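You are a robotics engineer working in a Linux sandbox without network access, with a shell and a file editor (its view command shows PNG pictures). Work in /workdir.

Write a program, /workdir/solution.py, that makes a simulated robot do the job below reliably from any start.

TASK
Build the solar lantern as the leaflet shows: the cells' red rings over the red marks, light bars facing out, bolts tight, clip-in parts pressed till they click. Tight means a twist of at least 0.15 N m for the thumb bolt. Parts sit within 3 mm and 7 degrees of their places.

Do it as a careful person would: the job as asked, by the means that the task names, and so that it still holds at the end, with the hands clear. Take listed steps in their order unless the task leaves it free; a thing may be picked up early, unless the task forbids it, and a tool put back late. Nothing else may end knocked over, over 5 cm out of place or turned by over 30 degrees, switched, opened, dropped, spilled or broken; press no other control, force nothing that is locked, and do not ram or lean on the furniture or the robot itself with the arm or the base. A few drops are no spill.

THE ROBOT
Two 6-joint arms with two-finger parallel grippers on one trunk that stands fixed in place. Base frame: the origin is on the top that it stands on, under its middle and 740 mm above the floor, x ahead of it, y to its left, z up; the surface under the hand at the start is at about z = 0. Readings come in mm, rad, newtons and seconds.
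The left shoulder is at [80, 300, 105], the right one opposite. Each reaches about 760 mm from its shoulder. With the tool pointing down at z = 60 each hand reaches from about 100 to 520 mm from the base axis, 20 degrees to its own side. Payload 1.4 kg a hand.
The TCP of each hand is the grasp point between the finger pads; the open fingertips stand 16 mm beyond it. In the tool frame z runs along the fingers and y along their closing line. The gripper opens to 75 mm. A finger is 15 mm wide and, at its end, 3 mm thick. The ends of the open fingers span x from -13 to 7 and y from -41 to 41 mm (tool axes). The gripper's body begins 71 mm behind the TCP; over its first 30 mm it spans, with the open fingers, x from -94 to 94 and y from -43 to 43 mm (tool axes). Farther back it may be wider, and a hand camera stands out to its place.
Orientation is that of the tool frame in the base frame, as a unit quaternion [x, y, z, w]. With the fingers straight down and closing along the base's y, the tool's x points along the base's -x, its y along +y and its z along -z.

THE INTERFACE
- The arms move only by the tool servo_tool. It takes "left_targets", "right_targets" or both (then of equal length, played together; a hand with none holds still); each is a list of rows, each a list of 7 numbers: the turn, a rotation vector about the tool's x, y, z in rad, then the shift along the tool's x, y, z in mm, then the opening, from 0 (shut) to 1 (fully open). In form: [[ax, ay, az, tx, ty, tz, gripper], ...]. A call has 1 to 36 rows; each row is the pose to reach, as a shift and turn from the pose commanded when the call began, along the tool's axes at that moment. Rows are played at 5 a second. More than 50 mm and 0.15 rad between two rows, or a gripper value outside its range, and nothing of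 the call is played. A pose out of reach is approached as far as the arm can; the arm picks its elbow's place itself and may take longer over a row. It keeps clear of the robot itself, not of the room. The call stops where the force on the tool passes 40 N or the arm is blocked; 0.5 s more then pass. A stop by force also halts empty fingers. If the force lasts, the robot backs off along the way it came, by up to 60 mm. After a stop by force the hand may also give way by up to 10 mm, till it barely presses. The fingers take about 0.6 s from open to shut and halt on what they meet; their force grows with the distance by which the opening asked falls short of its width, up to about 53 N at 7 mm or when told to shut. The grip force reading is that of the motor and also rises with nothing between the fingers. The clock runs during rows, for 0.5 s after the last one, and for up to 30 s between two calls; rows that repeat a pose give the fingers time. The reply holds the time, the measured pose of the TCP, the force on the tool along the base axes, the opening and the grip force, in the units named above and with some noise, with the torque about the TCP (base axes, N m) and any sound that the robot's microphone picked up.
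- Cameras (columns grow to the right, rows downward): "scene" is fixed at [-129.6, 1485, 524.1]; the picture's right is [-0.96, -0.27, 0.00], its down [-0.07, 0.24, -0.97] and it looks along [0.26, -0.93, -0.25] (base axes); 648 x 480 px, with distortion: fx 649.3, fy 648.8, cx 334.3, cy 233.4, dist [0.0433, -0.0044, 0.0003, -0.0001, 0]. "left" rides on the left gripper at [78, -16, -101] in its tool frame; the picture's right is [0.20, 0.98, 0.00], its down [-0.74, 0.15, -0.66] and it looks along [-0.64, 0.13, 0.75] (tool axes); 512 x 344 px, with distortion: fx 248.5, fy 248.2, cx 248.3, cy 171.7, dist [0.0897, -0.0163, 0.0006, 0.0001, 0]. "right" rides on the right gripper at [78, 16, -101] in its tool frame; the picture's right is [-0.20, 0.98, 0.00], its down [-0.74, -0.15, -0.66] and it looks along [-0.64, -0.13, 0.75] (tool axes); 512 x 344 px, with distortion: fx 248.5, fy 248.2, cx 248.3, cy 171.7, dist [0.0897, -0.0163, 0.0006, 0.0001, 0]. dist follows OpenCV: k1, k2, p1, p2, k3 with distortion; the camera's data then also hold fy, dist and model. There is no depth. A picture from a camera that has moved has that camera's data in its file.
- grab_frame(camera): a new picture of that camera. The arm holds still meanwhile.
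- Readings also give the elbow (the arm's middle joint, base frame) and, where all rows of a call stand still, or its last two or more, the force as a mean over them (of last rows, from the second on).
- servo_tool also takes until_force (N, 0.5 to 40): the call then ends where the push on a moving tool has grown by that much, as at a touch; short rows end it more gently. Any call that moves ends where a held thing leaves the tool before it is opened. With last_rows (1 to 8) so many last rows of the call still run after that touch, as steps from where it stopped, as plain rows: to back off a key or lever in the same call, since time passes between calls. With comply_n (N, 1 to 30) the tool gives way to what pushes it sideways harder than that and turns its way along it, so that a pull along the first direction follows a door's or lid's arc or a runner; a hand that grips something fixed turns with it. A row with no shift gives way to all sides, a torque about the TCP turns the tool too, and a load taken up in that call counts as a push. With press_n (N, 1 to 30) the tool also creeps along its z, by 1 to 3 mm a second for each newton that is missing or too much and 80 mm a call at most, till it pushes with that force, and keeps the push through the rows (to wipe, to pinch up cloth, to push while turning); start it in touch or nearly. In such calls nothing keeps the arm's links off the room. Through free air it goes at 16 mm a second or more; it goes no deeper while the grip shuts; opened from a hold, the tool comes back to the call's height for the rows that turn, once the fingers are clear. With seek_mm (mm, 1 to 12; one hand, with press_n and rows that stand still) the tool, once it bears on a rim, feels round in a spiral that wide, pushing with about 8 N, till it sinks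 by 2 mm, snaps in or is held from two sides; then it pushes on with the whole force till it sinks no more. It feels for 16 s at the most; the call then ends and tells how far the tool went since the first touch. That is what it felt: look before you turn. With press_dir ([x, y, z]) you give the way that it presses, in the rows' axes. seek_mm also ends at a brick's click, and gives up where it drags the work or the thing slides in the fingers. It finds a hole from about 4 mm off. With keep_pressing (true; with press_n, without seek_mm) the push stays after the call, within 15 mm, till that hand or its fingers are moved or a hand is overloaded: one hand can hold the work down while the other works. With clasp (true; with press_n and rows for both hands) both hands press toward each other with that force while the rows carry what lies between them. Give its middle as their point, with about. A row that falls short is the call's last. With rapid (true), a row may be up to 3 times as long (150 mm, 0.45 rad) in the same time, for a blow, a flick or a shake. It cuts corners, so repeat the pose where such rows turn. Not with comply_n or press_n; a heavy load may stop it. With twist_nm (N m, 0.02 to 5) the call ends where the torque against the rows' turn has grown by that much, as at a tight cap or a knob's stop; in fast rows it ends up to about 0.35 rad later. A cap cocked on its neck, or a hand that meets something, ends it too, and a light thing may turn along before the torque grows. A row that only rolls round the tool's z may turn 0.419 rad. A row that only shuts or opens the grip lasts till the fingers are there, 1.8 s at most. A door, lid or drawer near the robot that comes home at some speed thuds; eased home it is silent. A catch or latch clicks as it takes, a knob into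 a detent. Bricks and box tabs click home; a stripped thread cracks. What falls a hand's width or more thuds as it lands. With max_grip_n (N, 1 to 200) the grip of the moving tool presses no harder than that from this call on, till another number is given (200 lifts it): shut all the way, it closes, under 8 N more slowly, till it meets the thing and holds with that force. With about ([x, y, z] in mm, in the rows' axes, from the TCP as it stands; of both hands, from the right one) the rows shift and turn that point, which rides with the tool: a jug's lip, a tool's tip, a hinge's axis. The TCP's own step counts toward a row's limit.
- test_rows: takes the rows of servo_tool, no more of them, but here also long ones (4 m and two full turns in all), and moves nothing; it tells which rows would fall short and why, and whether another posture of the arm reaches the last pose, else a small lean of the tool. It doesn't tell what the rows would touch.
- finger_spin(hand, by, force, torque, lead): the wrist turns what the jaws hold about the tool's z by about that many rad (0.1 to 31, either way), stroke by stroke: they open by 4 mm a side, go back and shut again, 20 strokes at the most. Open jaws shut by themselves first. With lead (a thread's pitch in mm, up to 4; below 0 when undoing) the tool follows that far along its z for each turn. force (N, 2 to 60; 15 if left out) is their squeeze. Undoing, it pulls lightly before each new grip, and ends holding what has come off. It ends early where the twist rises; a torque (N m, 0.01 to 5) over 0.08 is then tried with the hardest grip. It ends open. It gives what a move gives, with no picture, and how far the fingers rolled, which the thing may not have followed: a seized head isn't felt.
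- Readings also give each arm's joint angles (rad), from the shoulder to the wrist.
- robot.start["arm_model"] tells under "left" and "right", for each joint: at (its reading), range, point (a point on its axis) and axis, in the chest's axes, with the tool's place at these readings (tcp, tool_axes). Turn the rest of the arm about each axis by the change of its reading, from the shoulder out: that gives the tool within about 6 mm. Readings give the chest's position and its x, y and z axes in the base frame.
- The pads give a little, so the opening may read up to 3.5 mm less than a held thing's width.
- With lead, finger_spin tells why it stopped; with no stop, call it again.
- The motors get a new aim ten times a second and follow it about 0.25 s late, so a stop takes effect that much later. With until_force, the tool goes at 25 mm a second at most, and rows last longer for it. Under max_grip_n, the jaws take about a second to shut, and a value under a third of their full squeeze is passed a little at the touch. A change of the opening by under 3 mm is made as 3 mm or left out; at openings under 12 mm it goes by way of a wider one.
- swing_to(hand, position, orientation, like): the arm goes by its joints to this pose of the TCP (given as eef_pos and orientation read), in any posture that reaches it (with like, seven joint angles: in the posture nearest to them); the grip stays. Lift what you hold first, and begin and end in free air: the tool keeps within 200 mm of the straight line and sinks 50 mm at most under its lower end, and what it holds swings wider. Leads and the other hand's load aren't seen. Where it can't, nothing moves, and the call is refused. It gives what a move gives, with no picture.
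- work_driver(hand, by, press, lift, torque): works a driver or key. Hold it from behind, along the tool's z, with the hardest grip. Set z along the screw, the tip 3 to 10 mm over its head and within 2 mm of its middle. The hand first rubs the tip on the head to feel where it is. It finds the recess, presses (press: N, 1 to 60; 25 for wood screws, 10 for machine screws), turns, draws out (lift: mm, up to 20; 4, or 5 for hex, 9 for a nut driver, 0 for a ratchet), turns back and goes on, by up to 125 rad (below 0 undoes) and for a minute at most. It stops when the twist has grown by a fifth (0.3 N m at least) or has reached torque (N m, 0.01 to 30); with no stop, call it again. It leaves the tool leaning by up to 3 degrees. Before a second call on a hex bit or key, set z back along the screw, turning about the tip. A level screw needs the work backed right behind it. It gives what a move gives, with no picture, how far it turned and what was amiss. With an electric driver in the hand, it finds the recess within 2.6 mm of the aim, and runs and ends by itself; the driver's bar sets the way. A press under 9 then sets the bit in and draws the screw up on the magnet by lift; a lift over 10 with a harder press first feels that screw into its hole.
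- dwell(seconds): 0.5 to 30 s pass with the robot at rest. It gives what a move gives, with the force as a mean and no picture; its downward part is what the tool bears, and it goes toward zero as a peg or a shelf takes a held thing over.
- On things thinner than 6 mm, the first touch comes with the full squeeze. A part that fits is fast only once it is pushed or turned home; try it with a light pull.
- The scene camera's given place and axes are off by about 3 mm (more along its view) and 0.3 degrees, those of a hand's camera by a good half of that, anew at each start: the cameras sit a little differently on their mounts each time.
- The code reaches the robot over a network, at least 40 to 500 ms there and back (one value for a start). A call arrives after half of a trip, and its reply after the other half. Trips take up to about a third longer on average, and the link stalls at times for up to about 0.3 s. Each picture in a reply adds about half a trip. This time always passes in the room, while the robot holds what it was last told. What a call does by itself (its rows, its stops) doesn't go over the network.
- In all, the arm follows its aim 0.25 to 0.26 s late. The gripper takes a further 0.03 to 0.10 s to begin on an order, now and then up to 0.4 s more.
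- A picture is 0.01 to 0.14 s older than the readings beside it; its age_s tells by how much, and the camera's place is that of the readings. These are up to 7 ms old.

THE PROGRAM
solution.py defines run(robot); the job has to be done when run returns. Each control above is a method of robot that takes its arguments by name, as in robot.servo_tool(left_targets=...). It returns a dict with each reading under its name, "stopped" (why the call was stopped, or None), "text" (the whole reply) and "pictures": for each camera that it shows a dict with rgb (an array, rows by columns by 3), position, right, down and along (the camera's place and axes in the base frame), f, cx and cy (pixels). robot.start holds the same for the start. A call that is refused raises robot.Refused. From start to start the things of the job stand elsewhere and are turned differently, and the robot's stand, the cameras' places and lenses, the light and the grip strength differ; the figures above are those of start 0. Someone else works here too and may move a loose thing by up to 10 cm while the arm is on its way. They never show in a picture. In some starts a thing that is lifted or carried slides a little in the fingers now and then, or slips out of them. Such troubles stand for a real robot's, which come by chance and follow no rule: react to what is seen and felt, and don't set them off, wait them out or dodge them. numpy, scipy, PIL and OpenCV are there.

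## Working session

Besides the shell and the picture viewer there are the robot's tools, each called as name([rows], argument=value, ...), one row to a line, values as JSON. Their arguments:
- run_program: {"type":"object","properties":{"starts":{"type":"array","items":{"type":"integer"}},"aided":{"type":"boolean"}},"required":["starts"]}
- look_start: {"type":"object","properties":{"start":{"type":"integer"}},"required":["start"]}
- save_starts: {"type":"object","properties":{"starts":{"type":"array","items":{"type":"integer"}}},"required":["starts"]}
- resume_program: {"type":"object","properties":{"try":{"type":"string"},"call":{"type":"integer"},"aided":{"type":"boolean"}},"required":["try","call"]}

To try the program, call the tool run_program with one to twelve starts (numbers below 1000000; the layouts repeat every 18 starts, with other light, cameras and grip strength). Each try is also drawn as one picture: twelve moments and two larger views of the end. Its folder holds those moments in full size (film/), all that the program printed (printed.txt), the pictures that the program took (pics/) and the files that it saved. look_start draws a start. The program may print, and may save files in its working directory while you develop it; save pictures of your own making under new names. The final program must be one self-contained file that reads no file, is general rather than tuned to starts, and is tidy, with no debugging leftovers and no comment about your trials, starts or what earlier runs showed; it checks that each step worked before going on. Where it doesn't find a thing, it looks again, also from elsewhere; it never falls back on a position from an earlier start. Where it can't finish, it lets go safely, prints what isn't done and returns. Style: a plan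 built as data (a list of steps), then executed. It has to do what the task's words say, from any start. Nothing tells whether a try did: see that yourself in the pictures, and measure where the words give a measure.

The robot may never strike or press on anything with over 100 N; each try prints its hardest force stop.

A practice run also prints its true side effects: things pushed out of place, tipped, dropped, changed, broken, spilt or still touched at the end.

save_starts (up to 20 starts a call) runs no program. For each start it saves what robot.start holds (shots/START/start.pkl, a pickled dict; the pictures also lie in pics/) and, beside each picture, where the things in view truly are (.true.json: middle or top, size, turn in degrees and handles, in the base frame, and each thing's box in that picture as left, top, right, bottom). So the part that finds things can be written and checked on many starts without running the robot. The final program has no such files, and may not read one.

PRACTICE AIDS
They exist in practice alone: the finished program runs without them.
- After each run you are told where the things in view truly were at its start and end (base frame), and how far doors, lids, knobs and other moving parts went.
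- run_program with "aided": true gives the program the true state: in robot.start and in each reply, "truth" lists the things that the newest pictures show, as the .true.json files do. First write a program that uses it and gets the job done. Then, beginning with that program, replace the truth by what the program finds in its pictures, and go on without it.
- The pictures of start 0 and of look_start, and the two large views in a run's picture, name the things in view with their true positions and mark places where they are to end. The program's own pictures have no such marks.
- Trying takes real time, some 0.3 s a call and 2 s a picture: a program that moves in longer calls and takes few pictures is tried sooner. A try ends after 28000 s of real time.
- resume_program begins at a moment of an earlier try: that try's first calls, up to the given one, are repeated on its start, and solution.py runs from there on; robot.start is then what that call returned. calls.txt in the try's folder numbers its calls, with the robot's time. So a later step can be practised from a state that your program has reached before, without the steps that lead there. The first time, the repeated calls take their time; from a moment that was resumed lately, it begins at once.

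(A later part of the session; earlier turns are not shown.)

```bash
cd /workdir && cat src/83_fitting.py src/85_build.py src/90_run.py
```

```text
# ---------------------------------------------------------------- fitting a held part

SEARCH = [(*(0.5 * np.sqrt(k) * np.array([np.cos(2.4 * k), np.sin(2.4 * k)])), np.sin(1.3 * k)) for k in range(18)]
LET_GO = spread_of(0.7, 0.7, 3, 2, 2, 2)


class Fitting:
    """A held part on its way into its seat. Heights are those of the part over its seat."""

    def __init__(self, builder, step, move):
        self.builder, self.step, self.move = builder, step, move
        self.arm, self.part = move.arm, move.arm.held
        self.clicks_before = builder.clicks()
        self.twin = nearest_twin(step.kind, builder.goal(step), move.place.tool @ self.part.local)

    def goal(self):
        return self.builder.goal(self.step) @ self.twin

    def tool(self, height, aside=(0, 0, 0)):
        """Where the hand has to be. Aside are two shifts and a turn; the turn moves the part's ends by as many mm."""
        swing = rot_z(aside[2] / max(self.part.shape.high[0], 15) / DEG * (self.part.looks.turns > 0))
        return shift(*aside[:2], height) @ self.goal() @ swing @ inv(self.part.local)

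    def offset(self):
        return self.part.pose()[:3, 3] - self.goal()[:3, 3]

    def clicked(self):
        return self.step.clip > 0 and self.builder.clicks() > self.clicks_before

    def doubt(self):
        """How unsure the place of the part over its seat is, sideways, in mm."""
        rows = self.part.pose()[:2, :3]
        doubt = self.builder.belief.doubt(self.part, self.builder.placed[self.step.host][0])[:3, :3]
        return np.sqrt(np.linalg.eigvalsh(rows @ doubt @ rows.T)[-1])

    def sight(self, helper):
        """Looks at the part and at the lantern with both hands' cameras."""
        builder, arm, part = self.builder, self.arm, self.part
        view = builder.snap(arm)
        builder.see_held(view, part)
        builder.see_lantern(view, self.step)
        if helper:
            builder.see_lantern(helper, self.step)
            to_part = adjoint(inv(part.local))
            builder.eyes.observe(helper, part, 0.38, 0.5 * to_part @ SLIDE @ to_part.T)
        slid = twist_of(part.local @ arm.hold)
        if builder.read_details([view, helper or view], part) or norm(slid[:3]) > 5 or abs(slid[4]) > 8 * DEG:
            self.withdraw()
            raise Setback(f'the {part.kind} does not lie in the fingers as planned')

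    def withdraw(self):
        self.arm.slide_to(raised(self.arm.hand.pose(), max(self.step.entry + 12 - self.offset()[2], 1)), 5)

    def approach(self):
        builder, arm, step, part = self.builder, self.arm, self.step, self.part
        if not builder.travel(arm, arm.joints_for(self.tool(step.entry + 12))):
            builder.put_aside(arm)
            raise Setback('no way to the lantern')
        end = spread_over(part.shape.skin[part.shape.skin[:, 2] < part.shape.low[2] + 50], 20)
        eyes = [arm.camera.pose()[:3, 3]]
        for _ in range(3):
            points = np.vstack([apply(part.pose(), end), apply(raised(self.goal(), step.entry - 10), end)])
            self.sight(builder.view_of(arm.other, points, pitch=30, unlike=eyes))
            eyes = eyes[1:] + [arm.other.camera.pose()[:3, 3]]
            if self.doubt() < 0.8:
                break
        arm.slide_to(self.tool(step.entry + 4), 4)
        self.sight(builder.snap(arm.other))

    def lower(self, aside, lowest):
        """Lets the part down in short strokes till it bears on something. Gives its height there."""
        height = self.offset()[2]
        while True:
            self.arm.slide_to(self.tool(max(height - 8.5, lowest - 5), aside), 2.2, free=False)
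            before, height = height, self.offset()[2]
            if height <= lowest or height > before - 5:
                return height

    def insert(self):
        """Tries one spot after another, wherever the part catches, till it is down as far as it goes without force."""
        step, arm = self.step, self.arm
        lowest = max(self.move.place.extra, step.clip)
        lowest += np.clip((step.entry - lowest) / 2, 1.5, 2.5)
        caught = step.entry
        for count, aside in enumerate(SEARCH):
            arm.slide_to(self.tool(caught + 2.5, aside), 3)
            if count % 5 == 4:
                self.sight(self.builder.snap(arm.other))
            arm.home_on(self.tool(caught + 2.5, aside), 0.6, 1)
            caught = self.lower(aside, lowest)
            if caught <= lowest or self.clicked():
                return
        self.withdraw()
        raise Setback(f'the {step.kind} does not go in')

    def release(self):
        builder, step, arm, part, move = self.builder, self.step, self.arm, self.part, self.move
        if move.place.extra == 0 and step.press:
            builder.push(arm, step.press, apply(part.local, part.shape.low * EZ))
        host = builder.placed[step.host][0]
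        part.put(host, inv(host.pose()) @ self.goal(), LET_GO)
        builder.let_go(arm, move.place.opening, move.back)

    def inspect(self):
        """Looks at the part where it should sit, from elsewhere too if need be. Tells whether it was seen."""
        builder, part = self.builder, self.part
        points, eyes, scores = apply(part.pose(), spread_over(part.shape.skin, 30)), [], []
        for count, arm in enumerate([self.arm, self.arm.other] * 2):
            view = builder.snap(arm) if count < 2 else builder.view_of(arm, points, pitch=35, unlike=eyes)
            if view:
                eyes.append(view.camera()[:3, 3])
                builder.see_lantern(view, self.step)
                scores.append(builder.eyes.observe(view, part, 0.38) or 0)
            if count and max(scores) > 0.5:
                break
        return max(scores) > 0.38

    def misfit(self):
        """How far the part is beside its seat, and how high over it at the most."""
        shifts = apply(self.part.pose(), self.part.shape.skin) - apply(self.goal(), self.part.shape.skin)
        return norm(self.offset()[:2]), max(self.offset()[2], 0.7 * shifts[:, 2].max())

    def secure(self):
        """Presses the part till it clicks or sits. If it lies askew, it has to be taken up again."""
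        builder, step, part = self.builder, self.step, self.part
        for again in range(4):
            if not self.inspect() and not self.clicked():
                builder.lose(part)
                raise Setback(f'the {part.kind} is not in its place')
            beside, over = self.misfit()
            if self.clicked() or (beside < 2.8 and over < 2.4 and not step.clip):
                return
            if again == 3 or beside > 4 or not step.press:
                break
            builder.poke(apply(part.pose(), part.shape.high * EZ), step.press + 4 * again)
            if self.clicked():
                part.put(part.parent, inv(part.parent.pose()) @ self.goal(), IN_SEAT)
                return
            part.loosen(LET_GO)
        raise Setback(f'the {part.kind} does not sit right')

    def run(self):
        self.approach()
        self.insert()
        self.release()
        self.secure()
        self.part.built = True
        self.builder.placed[self.step.name] = self.part, self.builder.seat_of(self.step) @ self.twin
# ---------------------------------------------------------------- the build

class Builder(Hands):
    def __init__(self, robot):
        super().__init__(robot)
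        self.foot = self.one('foot')
        self.placed = {'foot': (self.foot, UPRIGHT)}

    def seat_of(self, step):
        """A cell is turned so that its ring comes over the mark in its pocket."""
        turned = step.kind == 'cell' and any(x < CELL_X and y == step.seat[1, 3] for x, y in self.marks)
        return step.seat @ HALF_TURN if turned else step.seat

    def goal(self, step):
        host, seat = self.placed[step.host]
        return host.pose() @ inv(seat) @ self.seat_of(step)

    def anchors(self, step):
        names = dict.fromkeys(['foot', 'deck', 'roof', step.host])
        return [self.placed[name][0] for name in names if name in self.placed and self.placed[name][0].kind != 'bolt']

    def see_lantern(self, view, step):
        """Follows the lantern by the parts of it that matter for a step."""
        self.foot.loosen(level_doubt(self.foot.pose(), 0.6, 0.02, 0.02, 0.5))
        anchors = self.anchors(step)
        plain = any(view.share_in_sight(thing.shape, thing.pose()) > 0.6 for thing in anchors)
        for shaken in (0, 1):
            self.foot.loosen(shaken * level_doubt(self.foot.pose(), 6, 0.02, 0.02, 5))
            scores = [score for thing in anchors for score in [self.eyes.observe(view, thing, 0.42)] if score is not None]
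            if not plain or max(scores, default=1) > 0.42:
                return
        self.lose(self.foot)
        raise Setback('the lantern is not where it was')

    def rate_sites(self, steps):
        """Poses for the foot, with the costs of doing the steps there."""
        lantern = self.family(self.foot)
        places = [(x, y) for x in range(150, 431, 28) for y in range(-180, 331, 34)]
        sites, costs = free_spots(self.room(*lantern), self.foot.shape, UPRIGHT, places, range(0, 360, 20))
        keep = np.argsort(costs + norm(sites[:, :2, 3] - (230, 0)) / 40)[:360]
        sites, costs = np.r_[[self.foot.pose()], sites[keep]], np.r_[0, costs[keep]]
        scene = [(thing.shape, inv(self.foot.pose()) @ thing.pose()) for thing in lantern]
        gone = list(lantern)
        for step in (step for step in steps if isinstance(step, Step)):
            part = next((thing for thing in self.things if thing.kind == step.kind and thing not in gone), None)
            gone.append(part)
            if part.known and step.kind not in ('knob', 'core', 'globe', 'disc', 'pillar'):
                grasps, least = some_grasps(step.kind), np.inf
                pick = Pick(self.room(*gone), step.kind, part.pose(), self.lift_of(part))
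                for arm in self.arms:
                    picks = end_costs(pick, arm, grasps)
                    if step.kind in ('stopper', 'handle'):
                        rest = lying(part.shape, LAYS.get(step.kind, part.looks.rests)[0])
                        picks = np.minimum(picks, REGRASP / 2 + table_grasps(arm, step.kind, grasps, rest))
                    least = np.minimum(least, spot_costs(arm, step.kind, grasps, grasps.cost + picks, sites, self.seat_of(step),
                                                         scene, step.entry + 12, min(step.drop, 16)))
                costs = costs + np.minimum(least, 40)
            scene = scene + [(part.shape, step.seat)]
        return sites, costs

    def set_down(self, part, goal):
        """Moves a part to another place on the bench."""
        place = Place(self.room(*self.family(part)), part.kind, [goal], 22, 0)
        move = plan_move(self.arms, grasps_of(part.kind), self.pick_of(part), place)
        if not move:
            return False
        self.take(part, move)
        self.lay_down(move)
        return True

    def lay_down(self, move):
        arm, part = move.arm, move.arm.held
        goal = move.place.tool @ inv(move.hold)
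        goal = goal @ nearest_twin(part.kind, goal, move.place.tool @ part.local)
        if not self.travel(arm, arm.joints_for(raised(goal @ inv(part.local), 22))):
            raise Setback(f'no way to lay the {part.kind} down')
        self.see_held(self.snap(arm), part)
        arm.slide_to(raised(goal @ inv(part.local), 4), 6)
        arm.slide_to(raised(goal @ inv(part.local), -1.5), 2, free=False)
        part.lay(settled(part.shape, part.pose()), 2, 3)
        self.let_go(arm, move.place.opening, move.back)
        self.check_on(self.snap(arm), part)

    def put_aside(self, arm):
        """Lays what a hand holds on a free spot of the bench, in a way that its grip allows."""
        part, room = arm.held, self.room(*self.family(arm.held))
        ways = [*LAYS.get(part.kind, ()), *part.looks.rests]
        for clear, way in itertools.product((25, 10), ways + [way @ HALF_TURN for way in ways]):
            lay = lying(part.shape, way)
            frames, costs = free_spots(room, part.shape, lay, SPARE_PLACES, range(0, 360, 30), clear)
            rows = np.argsort(costs + norm(frames[:, :2, 3] - arm.base[:2, 3] - (260, 0)) / 150)
            for batch in np.array_split(frames[rows[:240]], 4) if len(rows) > 4 else ():
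                move = self.plan_held(arm, Place(room, part.kind, batch @ lay, 22, 0))
                if move:
                    return self.lay_down(move)
        raise Trouble(f'there is no place to put the {part.kind} down')

    def stand_foot(self, steps):
        for arm in self.arms:
            if arm.held:
                self.put_aside(arm)
        sites, costs = self.rate_sites(steps)
        costs[0] -= 4
        for row in np.argsort(costs)[:12]:
            if row == 0 or self.set_down(self.foot, sites[row]):
                return

    def relay(self, part, step):
        """Lays a part down elsewhere or on another face, so that a hand can take it the way that its step needs."""
        grasps = some_grasps(part.kind)
        pick, place = self.pick_of(part), self.place_of(step, part)
        picks, places = (np.array([grasps.cost + end_costs(end, arm, grasps) for arm in self.arms]) for end in (pick, place))
        lays = [lying(part.shape, way) for way in LAYS.get(part.kind, part.looks.rests[:1])]
        if any(self.set_down(part, goal) for goal in self.waystations(part, grasps, lays, picks, places, place)):
            return True
        onward = np.full(len(grasps.cost), np.inf)
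        for lay in lays:
            last = table_grasps(self.arms[0], part.kind, grasps, settled(part.shape, lay)) + places.min(0)
            onward = np.minimum(onward, table_grasps(self.arms[0], part.kind, grasps, lay) + last.min())
        now = settled(part.shape, pose(part.pose()[:3, :3]))
        onward[np.isfinite(picks).any(0)] = np.inf
        return any(self.set_down(part, goal) for goal in self.waystations(part, grasps, [now], picks, [grasps.cost + onward] * 2))

    def waystations(self, part, grasps, lays, picks, places, place=None):
        """Poses on the bench that suit both the grasps that bring a part and those that take it on, the best first."""
        room, options = self.room(part), []
        for number, lay in enumerate(lays):
            frames, costs = free_spots(room, part.shape, lay, SPARE_PLACES, range(0, 360, 30), 18)
            rows = np.argsort(costs + norm(frames[:, :2, 3] - part.middle()[:2]) / 300)[:360]
            frames, costs = frames[rows], costs[rows] + number
            for end, way in ((picks, lay), (places, settled(part.shape, lay))):
                costs += np.min([spot_costs(arm, part.kind, grasps, own, frames, way, [], 22)
                                 for arm, own in zip(self.arms, end)], 0)
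            options += [(cost, frame @ lay) for cost, frame in zip(costs, frames) if np.isfinite(cost)]
        for _, goal in sorted(options, key=lambda option: option[0])[:40]:
            pick = Pick(room, part.kind, settled(part.shape, goal), 22)
            onward = grasps._replace(cost=np.min(places, 0))
            if plan_move(self.arms, onward, pick, place):
                yield goal

    def place_of(self, step, part):
        return Place(self.room(part), step.kind, [self.goal(step)], step.entry + 12, step.drop)

    def plan_step(self, step):
        """The best part for a step and the way to bring it; a part that has left its holder comes first."""
        parts = [part for part in self.things if part.kind == step.kind and not part.built]
        parts = [part for part in parts if self.root_of(part).kind not in SEATS] or parts
        best = parts[0], None
        for part in parts:
            limit = best[1].cost - 0.5 if best[1] else np.inf
            move = plan_move(self.arms, grasps_of(step.kind), self.pick_of(part), self.place_of(step, part), limit)
            best = (part, move) if move else best
        return best

    def fit_part(self, step):
        for arm in self.arms:
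            if arm.held:
                move = arm.held.kind == step.kind and self.plan_held(arm, self.place_of(step, arm.held))
                if move:
                    return Fitting(self, step, move).run()
                self.put_aside(arm)
        part, move = self.plan_step(step)
        for _ in range(4):
            if not move and self.relay(part, step):
                part, move = self.plan_step(step)
        if not move:
            raise Trouble(f'no hand can bring the {step.kind} to its place')
        self.take(part, move)
        return Fitting(self, step, move).run()

    def do(self, step):
        if isinstance(step, Tighten):
            Screwing(self, step).run()
        else:
            self.fit_part(step)

    def recover(self):
        """Finds whatever is lost."""
        for thing in self.things:
            if not thing.known and thing.parent is None and not self.locate(thing):
                raise Trouble(f'the {thing.kind} is not to be found')

    def attempt(self, name, action, *arguments):
        for _ in range(8):
            try:
                self.recover()
                return action(*arguments)
            except Setback as setback:
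                print(f'{name}: {setback}; trying again', flush=True)
        raise Trouble(f'{name} failed time after time')

    def build(self, plan):
        self.survey()
        self.attempt('standing the foot', self.stand_foot, plan)
        for step in plan:
            self.attempt(step.name, self.do, step)

    def stand_back(self):
        """Lays down what the hands still hold, and takes them clear."""
        for arm in self.arms:
            with contextlib.suppress(Setback, Trouble):
                if arm.held:
                    self.put_aside(arm)
        for arm in 2 * self.arms:
            with contextlib.suppress(Setback):
                self.park(arm)
def run(robot):
    builder = Builder(robot)
    try:
        builder.build(PLAN)
    except (Trouble, Setback, robot.Refused) as trouble:
        print(f'Stopped: {trouble}')
    builder.stand_back()
    undone = [step.name for step in PLAN if step.name not in builder.placed]
    print('Not done: ' + ', '.join(undone) if undone else 'The lantern is built.')
```

```bash
cd /workdir && cat src/50_arm.py src/55_eyes.py
```

```text
# ---------------------------------------------------------------- driving an arm

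FULL_OPENING = 75.0
DOWN = rot_y(180)
REAL_JOINTS = [0, 1, 3, 4, 5, 6]
STIFFNESS = np.array([80, 80, 80, 10, 10, 10]) * 1000.0  # N mm per rad
FRICTION_LAG = np.array([0.25, 0.55, 0.42, 0.35, 0.4, 0.3]) * DEG
WANDER = spread_of(0.7, 0.7, 0.7, 0.17, 0.17, 0.17)


class Setback(Exception):
    """Something went wrong that another try may put right."""


def camera_pose(data):
    left, _, right = np.linalg.svd(np.column_stack([data['right'], data['down'], data['along']]))
    return pose(left @ right, data['position'])


class Arm:
    """One arm. Its joints are springs with friction, so the aim is led past the place that is wanted."""

    def __init__(self, robot, belief, side):
        self.robot, self.side, self.sign = robot, side, -1 if side == 'left' else 1
        model = robot.start['arm_model'][side]
        self.base = shift(*model['point'][0][:2])
        self.joints = self.aim = np.array(model['at'])[REAL_JOINTS]
        self.lens = Lens(robot.start['pictures'][side])
        self.stand = Frame(belief, None, self.base, spread_of(10, 10, 4, 0.4, 0.4, 0.01))
        self.linkage = Linkage(belief, self.stand, self.sign)
        self.hand = Frame(belief, self.linkage, np.eye(4), WANDER)
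        mount = inv(self.read_pose(self.joints)) @ camera_pose(robot.start['pictures'][side])
        self.camera = Frame(belief, self.hand, mount, spread_of(1.5, 1.5, 2.6, 0.15, 0.15, 0.15))
        self.linkage.set(self.joints)
        self.lag = np.array([FRICTION_LAG, -FRICTION_LAG])
        self.opening = self.width = self.held_width = FULL_OPENING
        self.adrift = True
        self.held = self.other = self.move = self.hold = None
        self.force = np.zeros(3)
        self.clicks = 0

    def read_pose(self, joints):
        """The tool's pose as the robot itself reckons it."""
        return self.base @ link_poses(self.sign, joints)[-1]

    def links_at(self, joints):
        return [self.stand.local @ link for link in link_poses(self.sign, joints + self.linkage.bend(joints))]

    def pose_at(self, joints):
        return self.links_at(joints)[-1] @ self.hand.local

    def link_balls(self, joints):
        links = self.links_at(joints)
        return np.concatenate([carried(links[link], [ball]) for link, *ball in LINK_BALLS], -2)

    def balls(self, joints, opening):
        return np.concatenate([self.link_balls(joints), carried(self.pose_at(joints), hand_balls(self.sign, opening))], -2)

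    def joints_for(self, tools):
        true = solve_joints(self.sign, inv(self.stand.local) @ tools @ inv(self.hand.local))
        return true - self.linkage.bend(true - self.linkage.errors[:6])

    def settle(self, joints=None):
        """Tells the belief where the arm is; the farther it went, the less is known of its local error."""
        joints = self.joints if joints is None else joints
        if joints is self.linkage.settled is self.linkage.joints:
            return
        share = np.exp(-0.5 * (norm(joints - self.linkage.settled) / 0.5) ** 2)
        self.hand.local = step_of(share * twist_of(self.hand.local))
        self.hand.fade(share)
        self.hand.loosen((1 - share ** 2) * WANDER)
        self.linkage.settled = joints
        self.linkage.set(joints)

    def take_reading(self, reply):
        joints = np.array(reply[self.side + '_joint angles'])[REAL_JOINTS]
        told = pose(Rotation.from_quat(reply[self.side + '_orientation']).as_matrix(), reply[self.side + '_eef_pos'])
        weight = 1 / np.array([0.06, 0.06, 0.06, 0.0006, 0.0006, 0.0006])
        screws = joint_screws(self.sign, joints) * weight[:, None]
        miss = twist_of(inv(self.read_pose(joints)) @ told) * weight
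        self.joints = joints + np.linalg.solve(screws.T @ screws + np.eye(6) / 0.0003 ** 2, screws.T @ miss)
        self.linkage.set(self.joints)
        self.width = reply[self.side + '_gripper_width']
        self.force = np.array(reply.get(self.side + '_mean force') or reply[self.side + '_contact_force'])

    def order(self, control, **arguments):
        """Makes a call that moves this arm."""
        reply = getattr(self.robot, control)(**arguments)
        for arm in (self, self.other):
            if arm.side + '_joint angles' in reply:
                arm.take_reading(reply)
        self.clicks += bool(re.search('heard.*(snap|click)', reply['text']))
        if reply['stopped'] or re.search('out of reach|short of|fell short', reply['text']):
            for arm in (self, self.other):
                arm.aim, arm.adrift = arm.joints, True
        if self.held and (self.width < self.held_width - 4 or 'left the tool' in reply['text']):
            part, self.held = self.held, None
            part.lose()
            raise Setback(f'the {part.kind} slipped out of the fingers')
        return reply

    def play(self, aims, opening=None, **options):
        """Commands the joints through these aims, five a second. Tells whether all were played."""
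        self.opening = self.opening if opening is None else float(np.clip(opening, 0, FULL_OPENING))
        rows, last = [], self.aim
        for aim in aims:
            step = twist_of(inv(self.read_pose(last)) @ self.read_pose(aim))
            count = 1 + int(max(norm(step[:3]) / 46, norm(step[3:]) / 0.14))
            rows += list(np.linspace(last, aim, count + 1)[1:])
            last = aim
        for first in range(0, len(rows), 36):
            part = np.array(rows[first:first + 36])
            steps = [twist_of(step) for step in inv(self.read_pose(self.aim)) @ self.read_pose(part)]
            targets = [[*step[3:].tolist(), *step[:3].tolist(), self.opening / FULL_OPENING] for step in steps]
            self.aim = aim = part[-1]
            self.order('servo_tool', **{self.side + '_targets': targets}, **options)
            if self.aim is not aim:
                return False
        return True

    def anchor(self):
        """Makes the commanded pose known again, in free air."""
        tool = self.read_pose(self.joints)
        joints = self.joints
        try:
            self.order('swing_to', hand=self.side, position=tool[:3, 3].tolist(), like=np.insert(joints, 2, 0).tolist(),
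                       orientation=Rotation.from_matrix(tool[:3, :3]).as_quat().tolist())
        except self.robot.Refused:
            return
        self.aim, self.adrift = joints, False

    def led(self, path):
        """The aims that make the joints follow a path in spite of their friction."""
        aims, place, aim = [], self.joints, self.aim
        for joints in path:
            moving = np.abs(joints - place) > 0.02 * DEG
            aim = np.where(moving, joints + np.where(joints > place, *self.lag), aim)
            place = np.where(moving, joints, place)
            aims.append(aim)
        return aims

    def follow(self, path, opening=None, free=True, **options):
        """Goes through these joint readings. In free air it learns how far the joints lag."""
        travel = path[-1] - ([self.joints] + list(path))[max(0, len(path) - 4)]
        aims = self.led(path)
        done = self.play(aims + aims[-1:], opening, **options)
        if done and free and np.abs(self.aim - self.joints).max() > 1.6 * DEG:
            self.adrift = True
        elif done and free:
            rows = np.array([travel > 0.5 * DEG, travel < -0.5 * DEG])
            self.lag = self.lag + 0.5 * rows * np.clip(self.aim - self.joints - self.lag, -0.5 * DEG, 0.5 * DEG)
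        return done

    def joint_line(self, corners, pace=34.0):
        """Rows along straight lines in joint space, about pace mm apart and shorter at the end."""
        path = []
        for start, end in zip(corners, corners[1:]):
            tools = self.read_pose(np.linspace(start, end, 9))
            steps = np.array([twist_of(inv(a) @ b) for a, b in zip(tools, tools[1:])])
            length = 8 * max(norm(steps[:, :3]).max(), 300 * norm(steps[:, 3:]).max())
            path += list(np.linspace(start, end, 2 + int(length / pace))[1:])
        return eased(corners[0], path)

    def straight_line(self, start, end, pace):
        """Rows along a straight line between two tool poses."""
        step = twist_of(inv(start) @ end)
        count = 1 + int(max(norm(step[:3]), 300 * norm(step[3:])) / pace)
        return list(self.joints_for(np.array([blend(start, end, (k + 1) / count) for k in range(count)])))

    def slide_to(self, tool, pace=15.0, **more):
        path = [joints for joints in self.straight_line(self.hand.pose(), tool, pace) if joint_room(joints) > -0.025]
        return bool(path) and self.follow(eased(self.joints, path), **more)

    def home_on(self, tool, within=0.7, tries=3):
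        """Creeps up to a pose in free air."""
        for _ in range(tries):
            miss = self.joints_for(tool) - self.joints
            if not norm(self.hand.pose()[:3, 3] - tool[:3, 3]) > within or not np.isfinite(miss).all():
                break
            against = miss * (self.aim - self.joints) < 0
            across = np.where(miss > 0, *self.lag) * 0.8 - (self.aim - self.joints)
            step = miss + across * against * (np.abs(miss) > 0.06 * DEG)
            self.play([self.aim + 0.6 * step, self.aim + step])

    def give(self, joints, force, point):
        """How far the joints' springs must be wound up to push with a force at a point in the tool's frame."""
        push = force @ self.pose_at(joints)[:3, :3]
        return joint_screws(self.sign, joints).T @ np.r_[push, np.cross(point, push)] / STIFFNESS

    def grip(self, opening, force=200):
        self.play([self.aim] * 4, opening, max_grip_n=force)


def eased(start, path):
    before = ([start] + path)[-2]
    return path[:-1] + [before + share * (path[-1] - before) for share in (0.7, 1.0)]
# ---------------------------------------------------------------- seeing

BENCH_AREA = np.array([(40, -520), (660, 760)])
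GAUGE_SLACK = spread_of(0.25, 0.25, 0.4, 0, 0, 0)


def level_doubt(place, across, height, tilt, heading):
    """A covariance in a thing's own axes from deviations along and about the bench's axes."""
    back = adjoint(pose(place[:3, :3].T))
    return back @ spread_of(across, across, height, tilt, tilt, heading) @ back.T


class Thing(Frame):
    def __init__(self, belief, kind):
        super().__init__(belief, None, np.eye(4), np.zeros((6, 6)))
        self.kind, self.shape, self.looks = kind, SHAPES[kind], LOOKS[kind]
        self.known = self.built = False
        self.last_seen = None
        self.homes = []
        self.lead = 0.0  # how much the pictures favour this way round over the other

    def middle(self):
        return apply(self.pose(), self.shape.middle)

    def lay(self, place, across, heading):
        self.put(None, place, level_doubt(place, across, 0.1, 0.12, heading))
        self.known = True

    def lose(self):
        self.put(None, self.pose(), np.zeros((6, 6)))
        self.known = self.built = False
        self.last_seen, self.lead = self.middle(), 0.0


def hand_shapes(tool, width):
    return [(FINGERS[0], tool @ shift(y=-width / 2)), (FINGERS[1], tool @ shift(y=width / 2)), (RAIL, tool)]


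class View:
    """A hand camera's picture, with the state of the arms."""

    def __init__(self, arm, data):
        self.arm, self.picture, self.width, self.joints = arm, Picture(data), arm.width, arm.joints
        self.other_arm = arm.other.balls(arm.other.joints, arm.other.width)
        self.other_hand = hand_shapes(arm.other.hand.pose(), arm.other.width)
        for shape, place in hand_shapes(np.eye(4), self.width):
            self.picture.hidden |= self.picture.silhouette(shape, inv(arm.camera.local) @ place, 2)

    def camera(self):
        self.arm.settle(self.joints)
        return self.arm.camera.pose()

    def scene(self, thing, things):
        """What the camera has before it, with the given thing first."""
        others = [(other.shape, other.pose()) for other in things if other.known and other is not thing]
        return [(thing.shape, thing.pose())] + others + hand_shapes(self.arm.hand.pose(), self.width) + self.other_hand

    def share_in_sight(self, shape, place):
        ahead = apply(inv(self.camera()) @ place, shape.skin)
        pixels = self.picture.project(ahead)
        clear = self.picture.shows(pixels, 4) & ~self.picture.at(self.picture.hidden, pixels)
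        return (clear & (ahead[:, 2] > 0.5 * norm(ahead))).mean()


class Eyes:
    def __init__(self, belief, things):
        self.belief, self.things = belief, things
        self.dice = np.random.default_rng(1)

    def gauge(self, arm, rgb, width, reaches):
        """Finds how a camera sits on its hand by the fingers' outline in its picture."""
        image = cv2.GaussianBlur(np.asarray(rgb, np.float32), (0, 0), 1.0)
        lines = [(np.linspace(a, b, count + 2)[1:-1] + EY * width / 2) * (1, side, 1) for side in (1, -1)
                 for a, b, count in zip(FINGER_EDGE, FINGER_EDGE[1:], (2, 8, 14))]
        points, tangents = np.vstack(lines), np.vstack([np.gradient(line, axis=0) for line in lines])
        given = mount = arm.camera.local
        prior = np.linalg.inv(self.belief.doubt(arm.camera, arm.hand))
        for reach in reaches:
            ahead = apply(inv(mount), points)
            pixels = arm.lens.project(ahead)
            normals = unit(arm.lens.project(ahead + 0.01 * tangents @ mount[:3, :3]) - pixels)[:, ::-1] * (1, -1)
            line = pixels[:, None] + np.arange(-reach, reach + 0.1, TAP)[:, None] * normals[:, None]
            slopes = norm(np.gradient(lookup(image, line, cv2.INTER_CUBIC), axis=1))
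            misses = peak_at(slopes, slopes[:, 1:-1].argmax(1) + 1) * TAP - reach
            pull = np.einsum('pak,pk->pa', arm.lens.project(ahead[:, None] - 0.01 * np.eye(3)) - pixels[:, None], normals) * 100
            jacobian = np.c_[pull, np.cross(ahead, pull)]
            weights = 3 / (1 + (4 * misses / reach) ** 2) ** 2
            information, pull = (jacobian.T * weights) @ jacobian, jacobian.T @ (weights * misses)
            seen = mount @ step_of(np.linalg.solve(information + 1e-3 * prior, pull))
            mount = mount @ step_of(np.linalg.solve(information + prior, pull + prior @ twist_of(inv(mount) @ given)))
        self.belief.learn(arm.camera, arm.hand, seen, information @ np.linalg.inv(np.eye(6) + GAUGE_SLACK @ information))

    def fit(self, view, thing, doubt=None):
        """Fits a thing near its believed place. Gives the fit and a score from 0 to 1; None if it is out of sight."""
        camera = view.camera()
        scene = view.scene(thing, self.things)
        doubt = self.belief.doubt(thing, view.arm.camera) if doubt is None else doubt
        outline = Outline(view.picture, camera, scene, 3.0)
        if len(outline) < 10:
            return None, None
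        twist, _ = rough_fit(outline, inv(camera) @ thing.pose(), doubt + self.slack(thing, camera, 1.5), self.dice)
        loose = 9 * doubt + self.slack(thing, camera, 8)
        fit = fine_fit(view.picture, camera, scene, thing.pose() @ step_of(twist), loose)
        if fit is None:
            return None, None
        scene[0] = thing.shape, fit.place
        shades = (1,) if thing.parent is None else (1, 0.7, 0.45)
        return fit, np.sqrt(fit.edges * likeness(view.picture, camera, scene, shades))

    @staticmethod
    def slack(thing, camera, scale=1.0):
        """The least doubt that one picture leaves about a thing."""
        toward = apply(inv(thing.pose()), camera[:3, 3]) - thing.shape.middle
        span, along = norm(toward), unit(toward)
        floor = spread_of(*[0.0006 * span] * 3, *[0.1 + 0.03 * span / thing.shape.reach] * 3)
        floor[:3, :3] += np.outer(along, along) * (span * (0.002 + 0.0003 * span / thing.shape.reach)) ** 2
        centre = adjoint(shift(*thing.shape.middle))
        return scale ** 2 * centre @ floor @ centre.T

    def accept(self, view, thing, fit, shaken=None):
        """Believes in a fit. If it comes as a surprise, the thing has moved, and its doubt first grows by shaken."""
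        camera = view.camera()
        slack = self.slack(thing, camera, 3 if thing.parent is view.arm.hand else 1)
        information = fit.information @ np.linalg.inv(np.eye(6) + slack @ fit.information)
        miss = twist_of(inv(thing.pose()) @ fit.place)
        surprise = miss @ np.linalg.solve(np.eye(6) + information @ self.belief.doubt(thing, view.arm.camera), information @ miss)
        if shaken is not None and surprise > 30:
            thing.loosen(shaken)
        self.belief.learn(thing, view.arm.camera, inv(camera) @ fit.place, information)

    def observe(self, view, thing, least=0.5, shaken=None):
        """Takes in what a picture shows of a thing. Gives the score, or None if the thing is out of sight."""
        if view.share_in_sight(thing.shape, thing.pose()) < 0.15:
            return None
        fit, score = self.fit(view, thing)
        if shaken is not None and fit and score < 0.6:
            other_fit, other_score = self.fit(view, thing, self.belief.doubt(thing, view.arm.camera) + shaken)
            if other_fit and other_score > score + 0.08:
                fit, score = other_fit, other_score
        if fit and score >= least:
            self.accept(view, thing, fit, shaken)
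        return score

    def seeds(self, view, thing, height):
        """Patches of a thing's telling colour that no known thing explains: (merit, view, point)."""
        picture, camera, looks = view.picture, view.camera(), thing.looks
        mask = picture.painted(looks.paint) & ~picture.hidden
        for other in self.things:
            if other.known and other is not thing:
                mask &= ~self.covered(view, other)
        mask = cv2.morphologyEx(mask.astype(np.uint8), cv2.MORPH_CLOSE, np.ones((3, 3)))
        _, _, stats, centres = cv2.connectedComponentsWithStats(cv2.morphologyEx(mask, cv2.MORPH_OPEN, np.ones((2, 2))))
        if len(centres) < 2:
            return []
        ahead = picture.rays(centres[1:])
        rays = ahead @ camera[:3, :3].T
        span = (camera[2, 3] - height) / np.maximum(-rays[:, 2], 0.01)
        points = camera[:3, 3] + rays * span[:, None]
        areas = stats[1:, cv2.CC_STAT_AREA] * (span / picture.focal[0]) ** 2 * ahead[:, 2] ** 3
        misfit = np.abs(np.log(areas / looks.area))
        valid = (misfit < 1.3) & (span < 620) & ((points[:, :2] > BENCH_AREA[0]) & (points[:, :2] < BENCH_AREA[1])).all(1)
        seeds, own, bench = [], picture.painted(looks.paint), picture.painted('table')
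        for k in np.flatnonzero(valid):
            left, top, width, depth = stats[k + 1, :4] + (-5, -5, 10, 10)
            around = np.s_[max(top, 0):top + depth, max(left, 0):left + width]
            on_bench = bench[around].sum() / max(1, (~own[around]).sum())
            seeds.append((2 * on_bench - misfit[k] - span[k] / 300, view, points[k]))
        return seeds

    @staticmethod
    def covered(view, thing):
        mask = view.picture.silhouette(thing.shape, inv(view.camera()) @ thing.pose(), 2)
        return mask & ~view.picture.painted('yellow') if thing.kind == 'handle' else mask

    def guess(self, view, thing, rest, point):
        """Tries a thing in every heading with its telling colour at a point. Gives the best (score, fit)."""
        camera, looks = view.camera(), thing.looks
        upright = rest[2, 2] ** 2 > 0.9
        circle = 360 if not upright else 360 // looks.turns if looks.turns else 1
        trials = []
        for heading in range(0, circle, 30):
            place = rot_z(heading) @ rest
            place[:2, 3] = point[:2] - apply(place, looks.spot)[:2]
            thing.lay(place, 100, 12 if circle > 1 else 0.1)
            doubt = self.belief.doubt(thing, view.arm.camera)
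            ray = unit(apply(inv(place), camera[:3, 3]) - looks.spot)
            bearing = (np.eye(3) - np.outer(ray, ray)) @ adjoint(inv(shift(*looks.spot)))[:3]
            noise = np.eye(3) * (2 + 0.15 * thing.shape.reach) ** 2
            doubt -= doubt @ bearing.T @ np.linalg.solve(bearing @ doubt @ bearing.T + noise, bearing @ doubt)
            outline = Outline(view.picture, camera, view.scene(thing, ()), 4.0)
            if len(outline) >= 8:
                twist, merit = rough_fit(outline, inv(camera) @ place, doubt, self.dice)
                trials.append((merit, place, twist, doubt))
        best = 0.0, None, None
        for _, place, twist, doubt in sorted(trials, key=lambda trial: -trial[0])[:3]:
            thing.local = place @ step_of(twist)
            fit, score = self.fit(view, thing, 0.06 * doubt)
            if fit and score > best[0] and view.share_in_sight(thing.shape, fit.place) > 0.55:
                best = score, fit, place
        thing.known = False
        return best

    def adopt(self, views, view, thing, fit, place):
        """Believes in a fit, and gives the mean score of the thing over the pictures that show it."""
        swing = yaw_of(fit.place @ inv(place))
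        guess = rot_z(swing) @ place
        guess[:2, 3] = fit.place[:2, 3]
        thing.lay(guess, 60, 20)
        self.accept(view, thing, fit)
        scores = []
        for other in views:
            span = norm(other.camera()[:3, 3] - thing.middle())
            if other is not view and span < 520 and other.share_in_sight(thing.shape, thing.pose()) > 0.6:
                scores.append(self.observe(other, thing))
        return [score for score in scores if score is not None]

    def find(self, views, thing, rests):
        """Looks for a thing in the pictures, lying on the bench in one of the given ways."""
        thing.known = False
        rests = [shift(z=thing.shape.floor(rest)) @ rest for rest in rests]
        seeds = [(*seed, rest) for rest in rests for view in views
                 for seed in self.seeds(view, thing, apply(rest, thing.looks.spot)[2])]
        best, before, tried = (0.58, None), self.belief.save(), []
        for _, view, point, rest in sorted(seeds, key=lambda seed: -seed[0]):
            if sum(norm(point - other) < 25 for other, way in tried if way is rest) >= 2:
                continue
            tried.append((point, rest))
            score, fit, place = self.guess(view, thing, rest, point)
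            scores = [score] + (self.adopt(views, view, thing, fit, place) if score > 0.58 else [])
            merit = (sum(scores) + 0.3) / (len(scores) + 0.6)
            if merit > best[0]:
                best = merit, self.belief.save()
            self.belief.restore(before)
            if merit > 0.7 or len(tried) >= 14 * len(rests):
                break
        if best[1]:
            self.belief.restore(best[1])
        return thing.known

    def prefer(self, views, thing, options):
        """Picks the (shape, turn) that the pictures show among look-alikes. Gives its number and its lead."""
        errors = np.zeros(len(options))
        for view in self.best_views(views, thing, 3):
            fit, score = self.fit(view, thing)
            if not fit or score < 0.4:
                continue
            picture, camera, others = view.picture, view.camera(), view.scene(thing, self.things)[1:]
            pixels = pixels_around(picture, thing.shape, inv(camera) @ fit.place, 5000)
            tints = np.array([tint(expected_colours(picture, camera, [(shape, fit.place @ way)] + others, pixels)[0])
                              for shape, way in options])
            telling = norm(tints - tints.mean(0)).max(0) > 0.07
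            misses = norm(tints - picture.at(picture.tints, pixels))[:, telling]
            errors += np.minimum(misses, 0.8).sum(1) / (telling.sum() + 10)
        order = np.argsort(errors)
        return order[0], errors[order[1]] - errors[order[0]]

    @staticmethod
    def best_views(views, thing, count):
        shares = [(view.share_in_sight(thing.shape, thing.pose()), view) for view in views]
        shares = [(norm(view.camera()[:3, 3] - thing.middle()) / share, view) for share, view in shares if share > 0.5]
        return [view for span, view in sorted(shares, key=lambda pair: pair[0])[:count] if span < 600]
```

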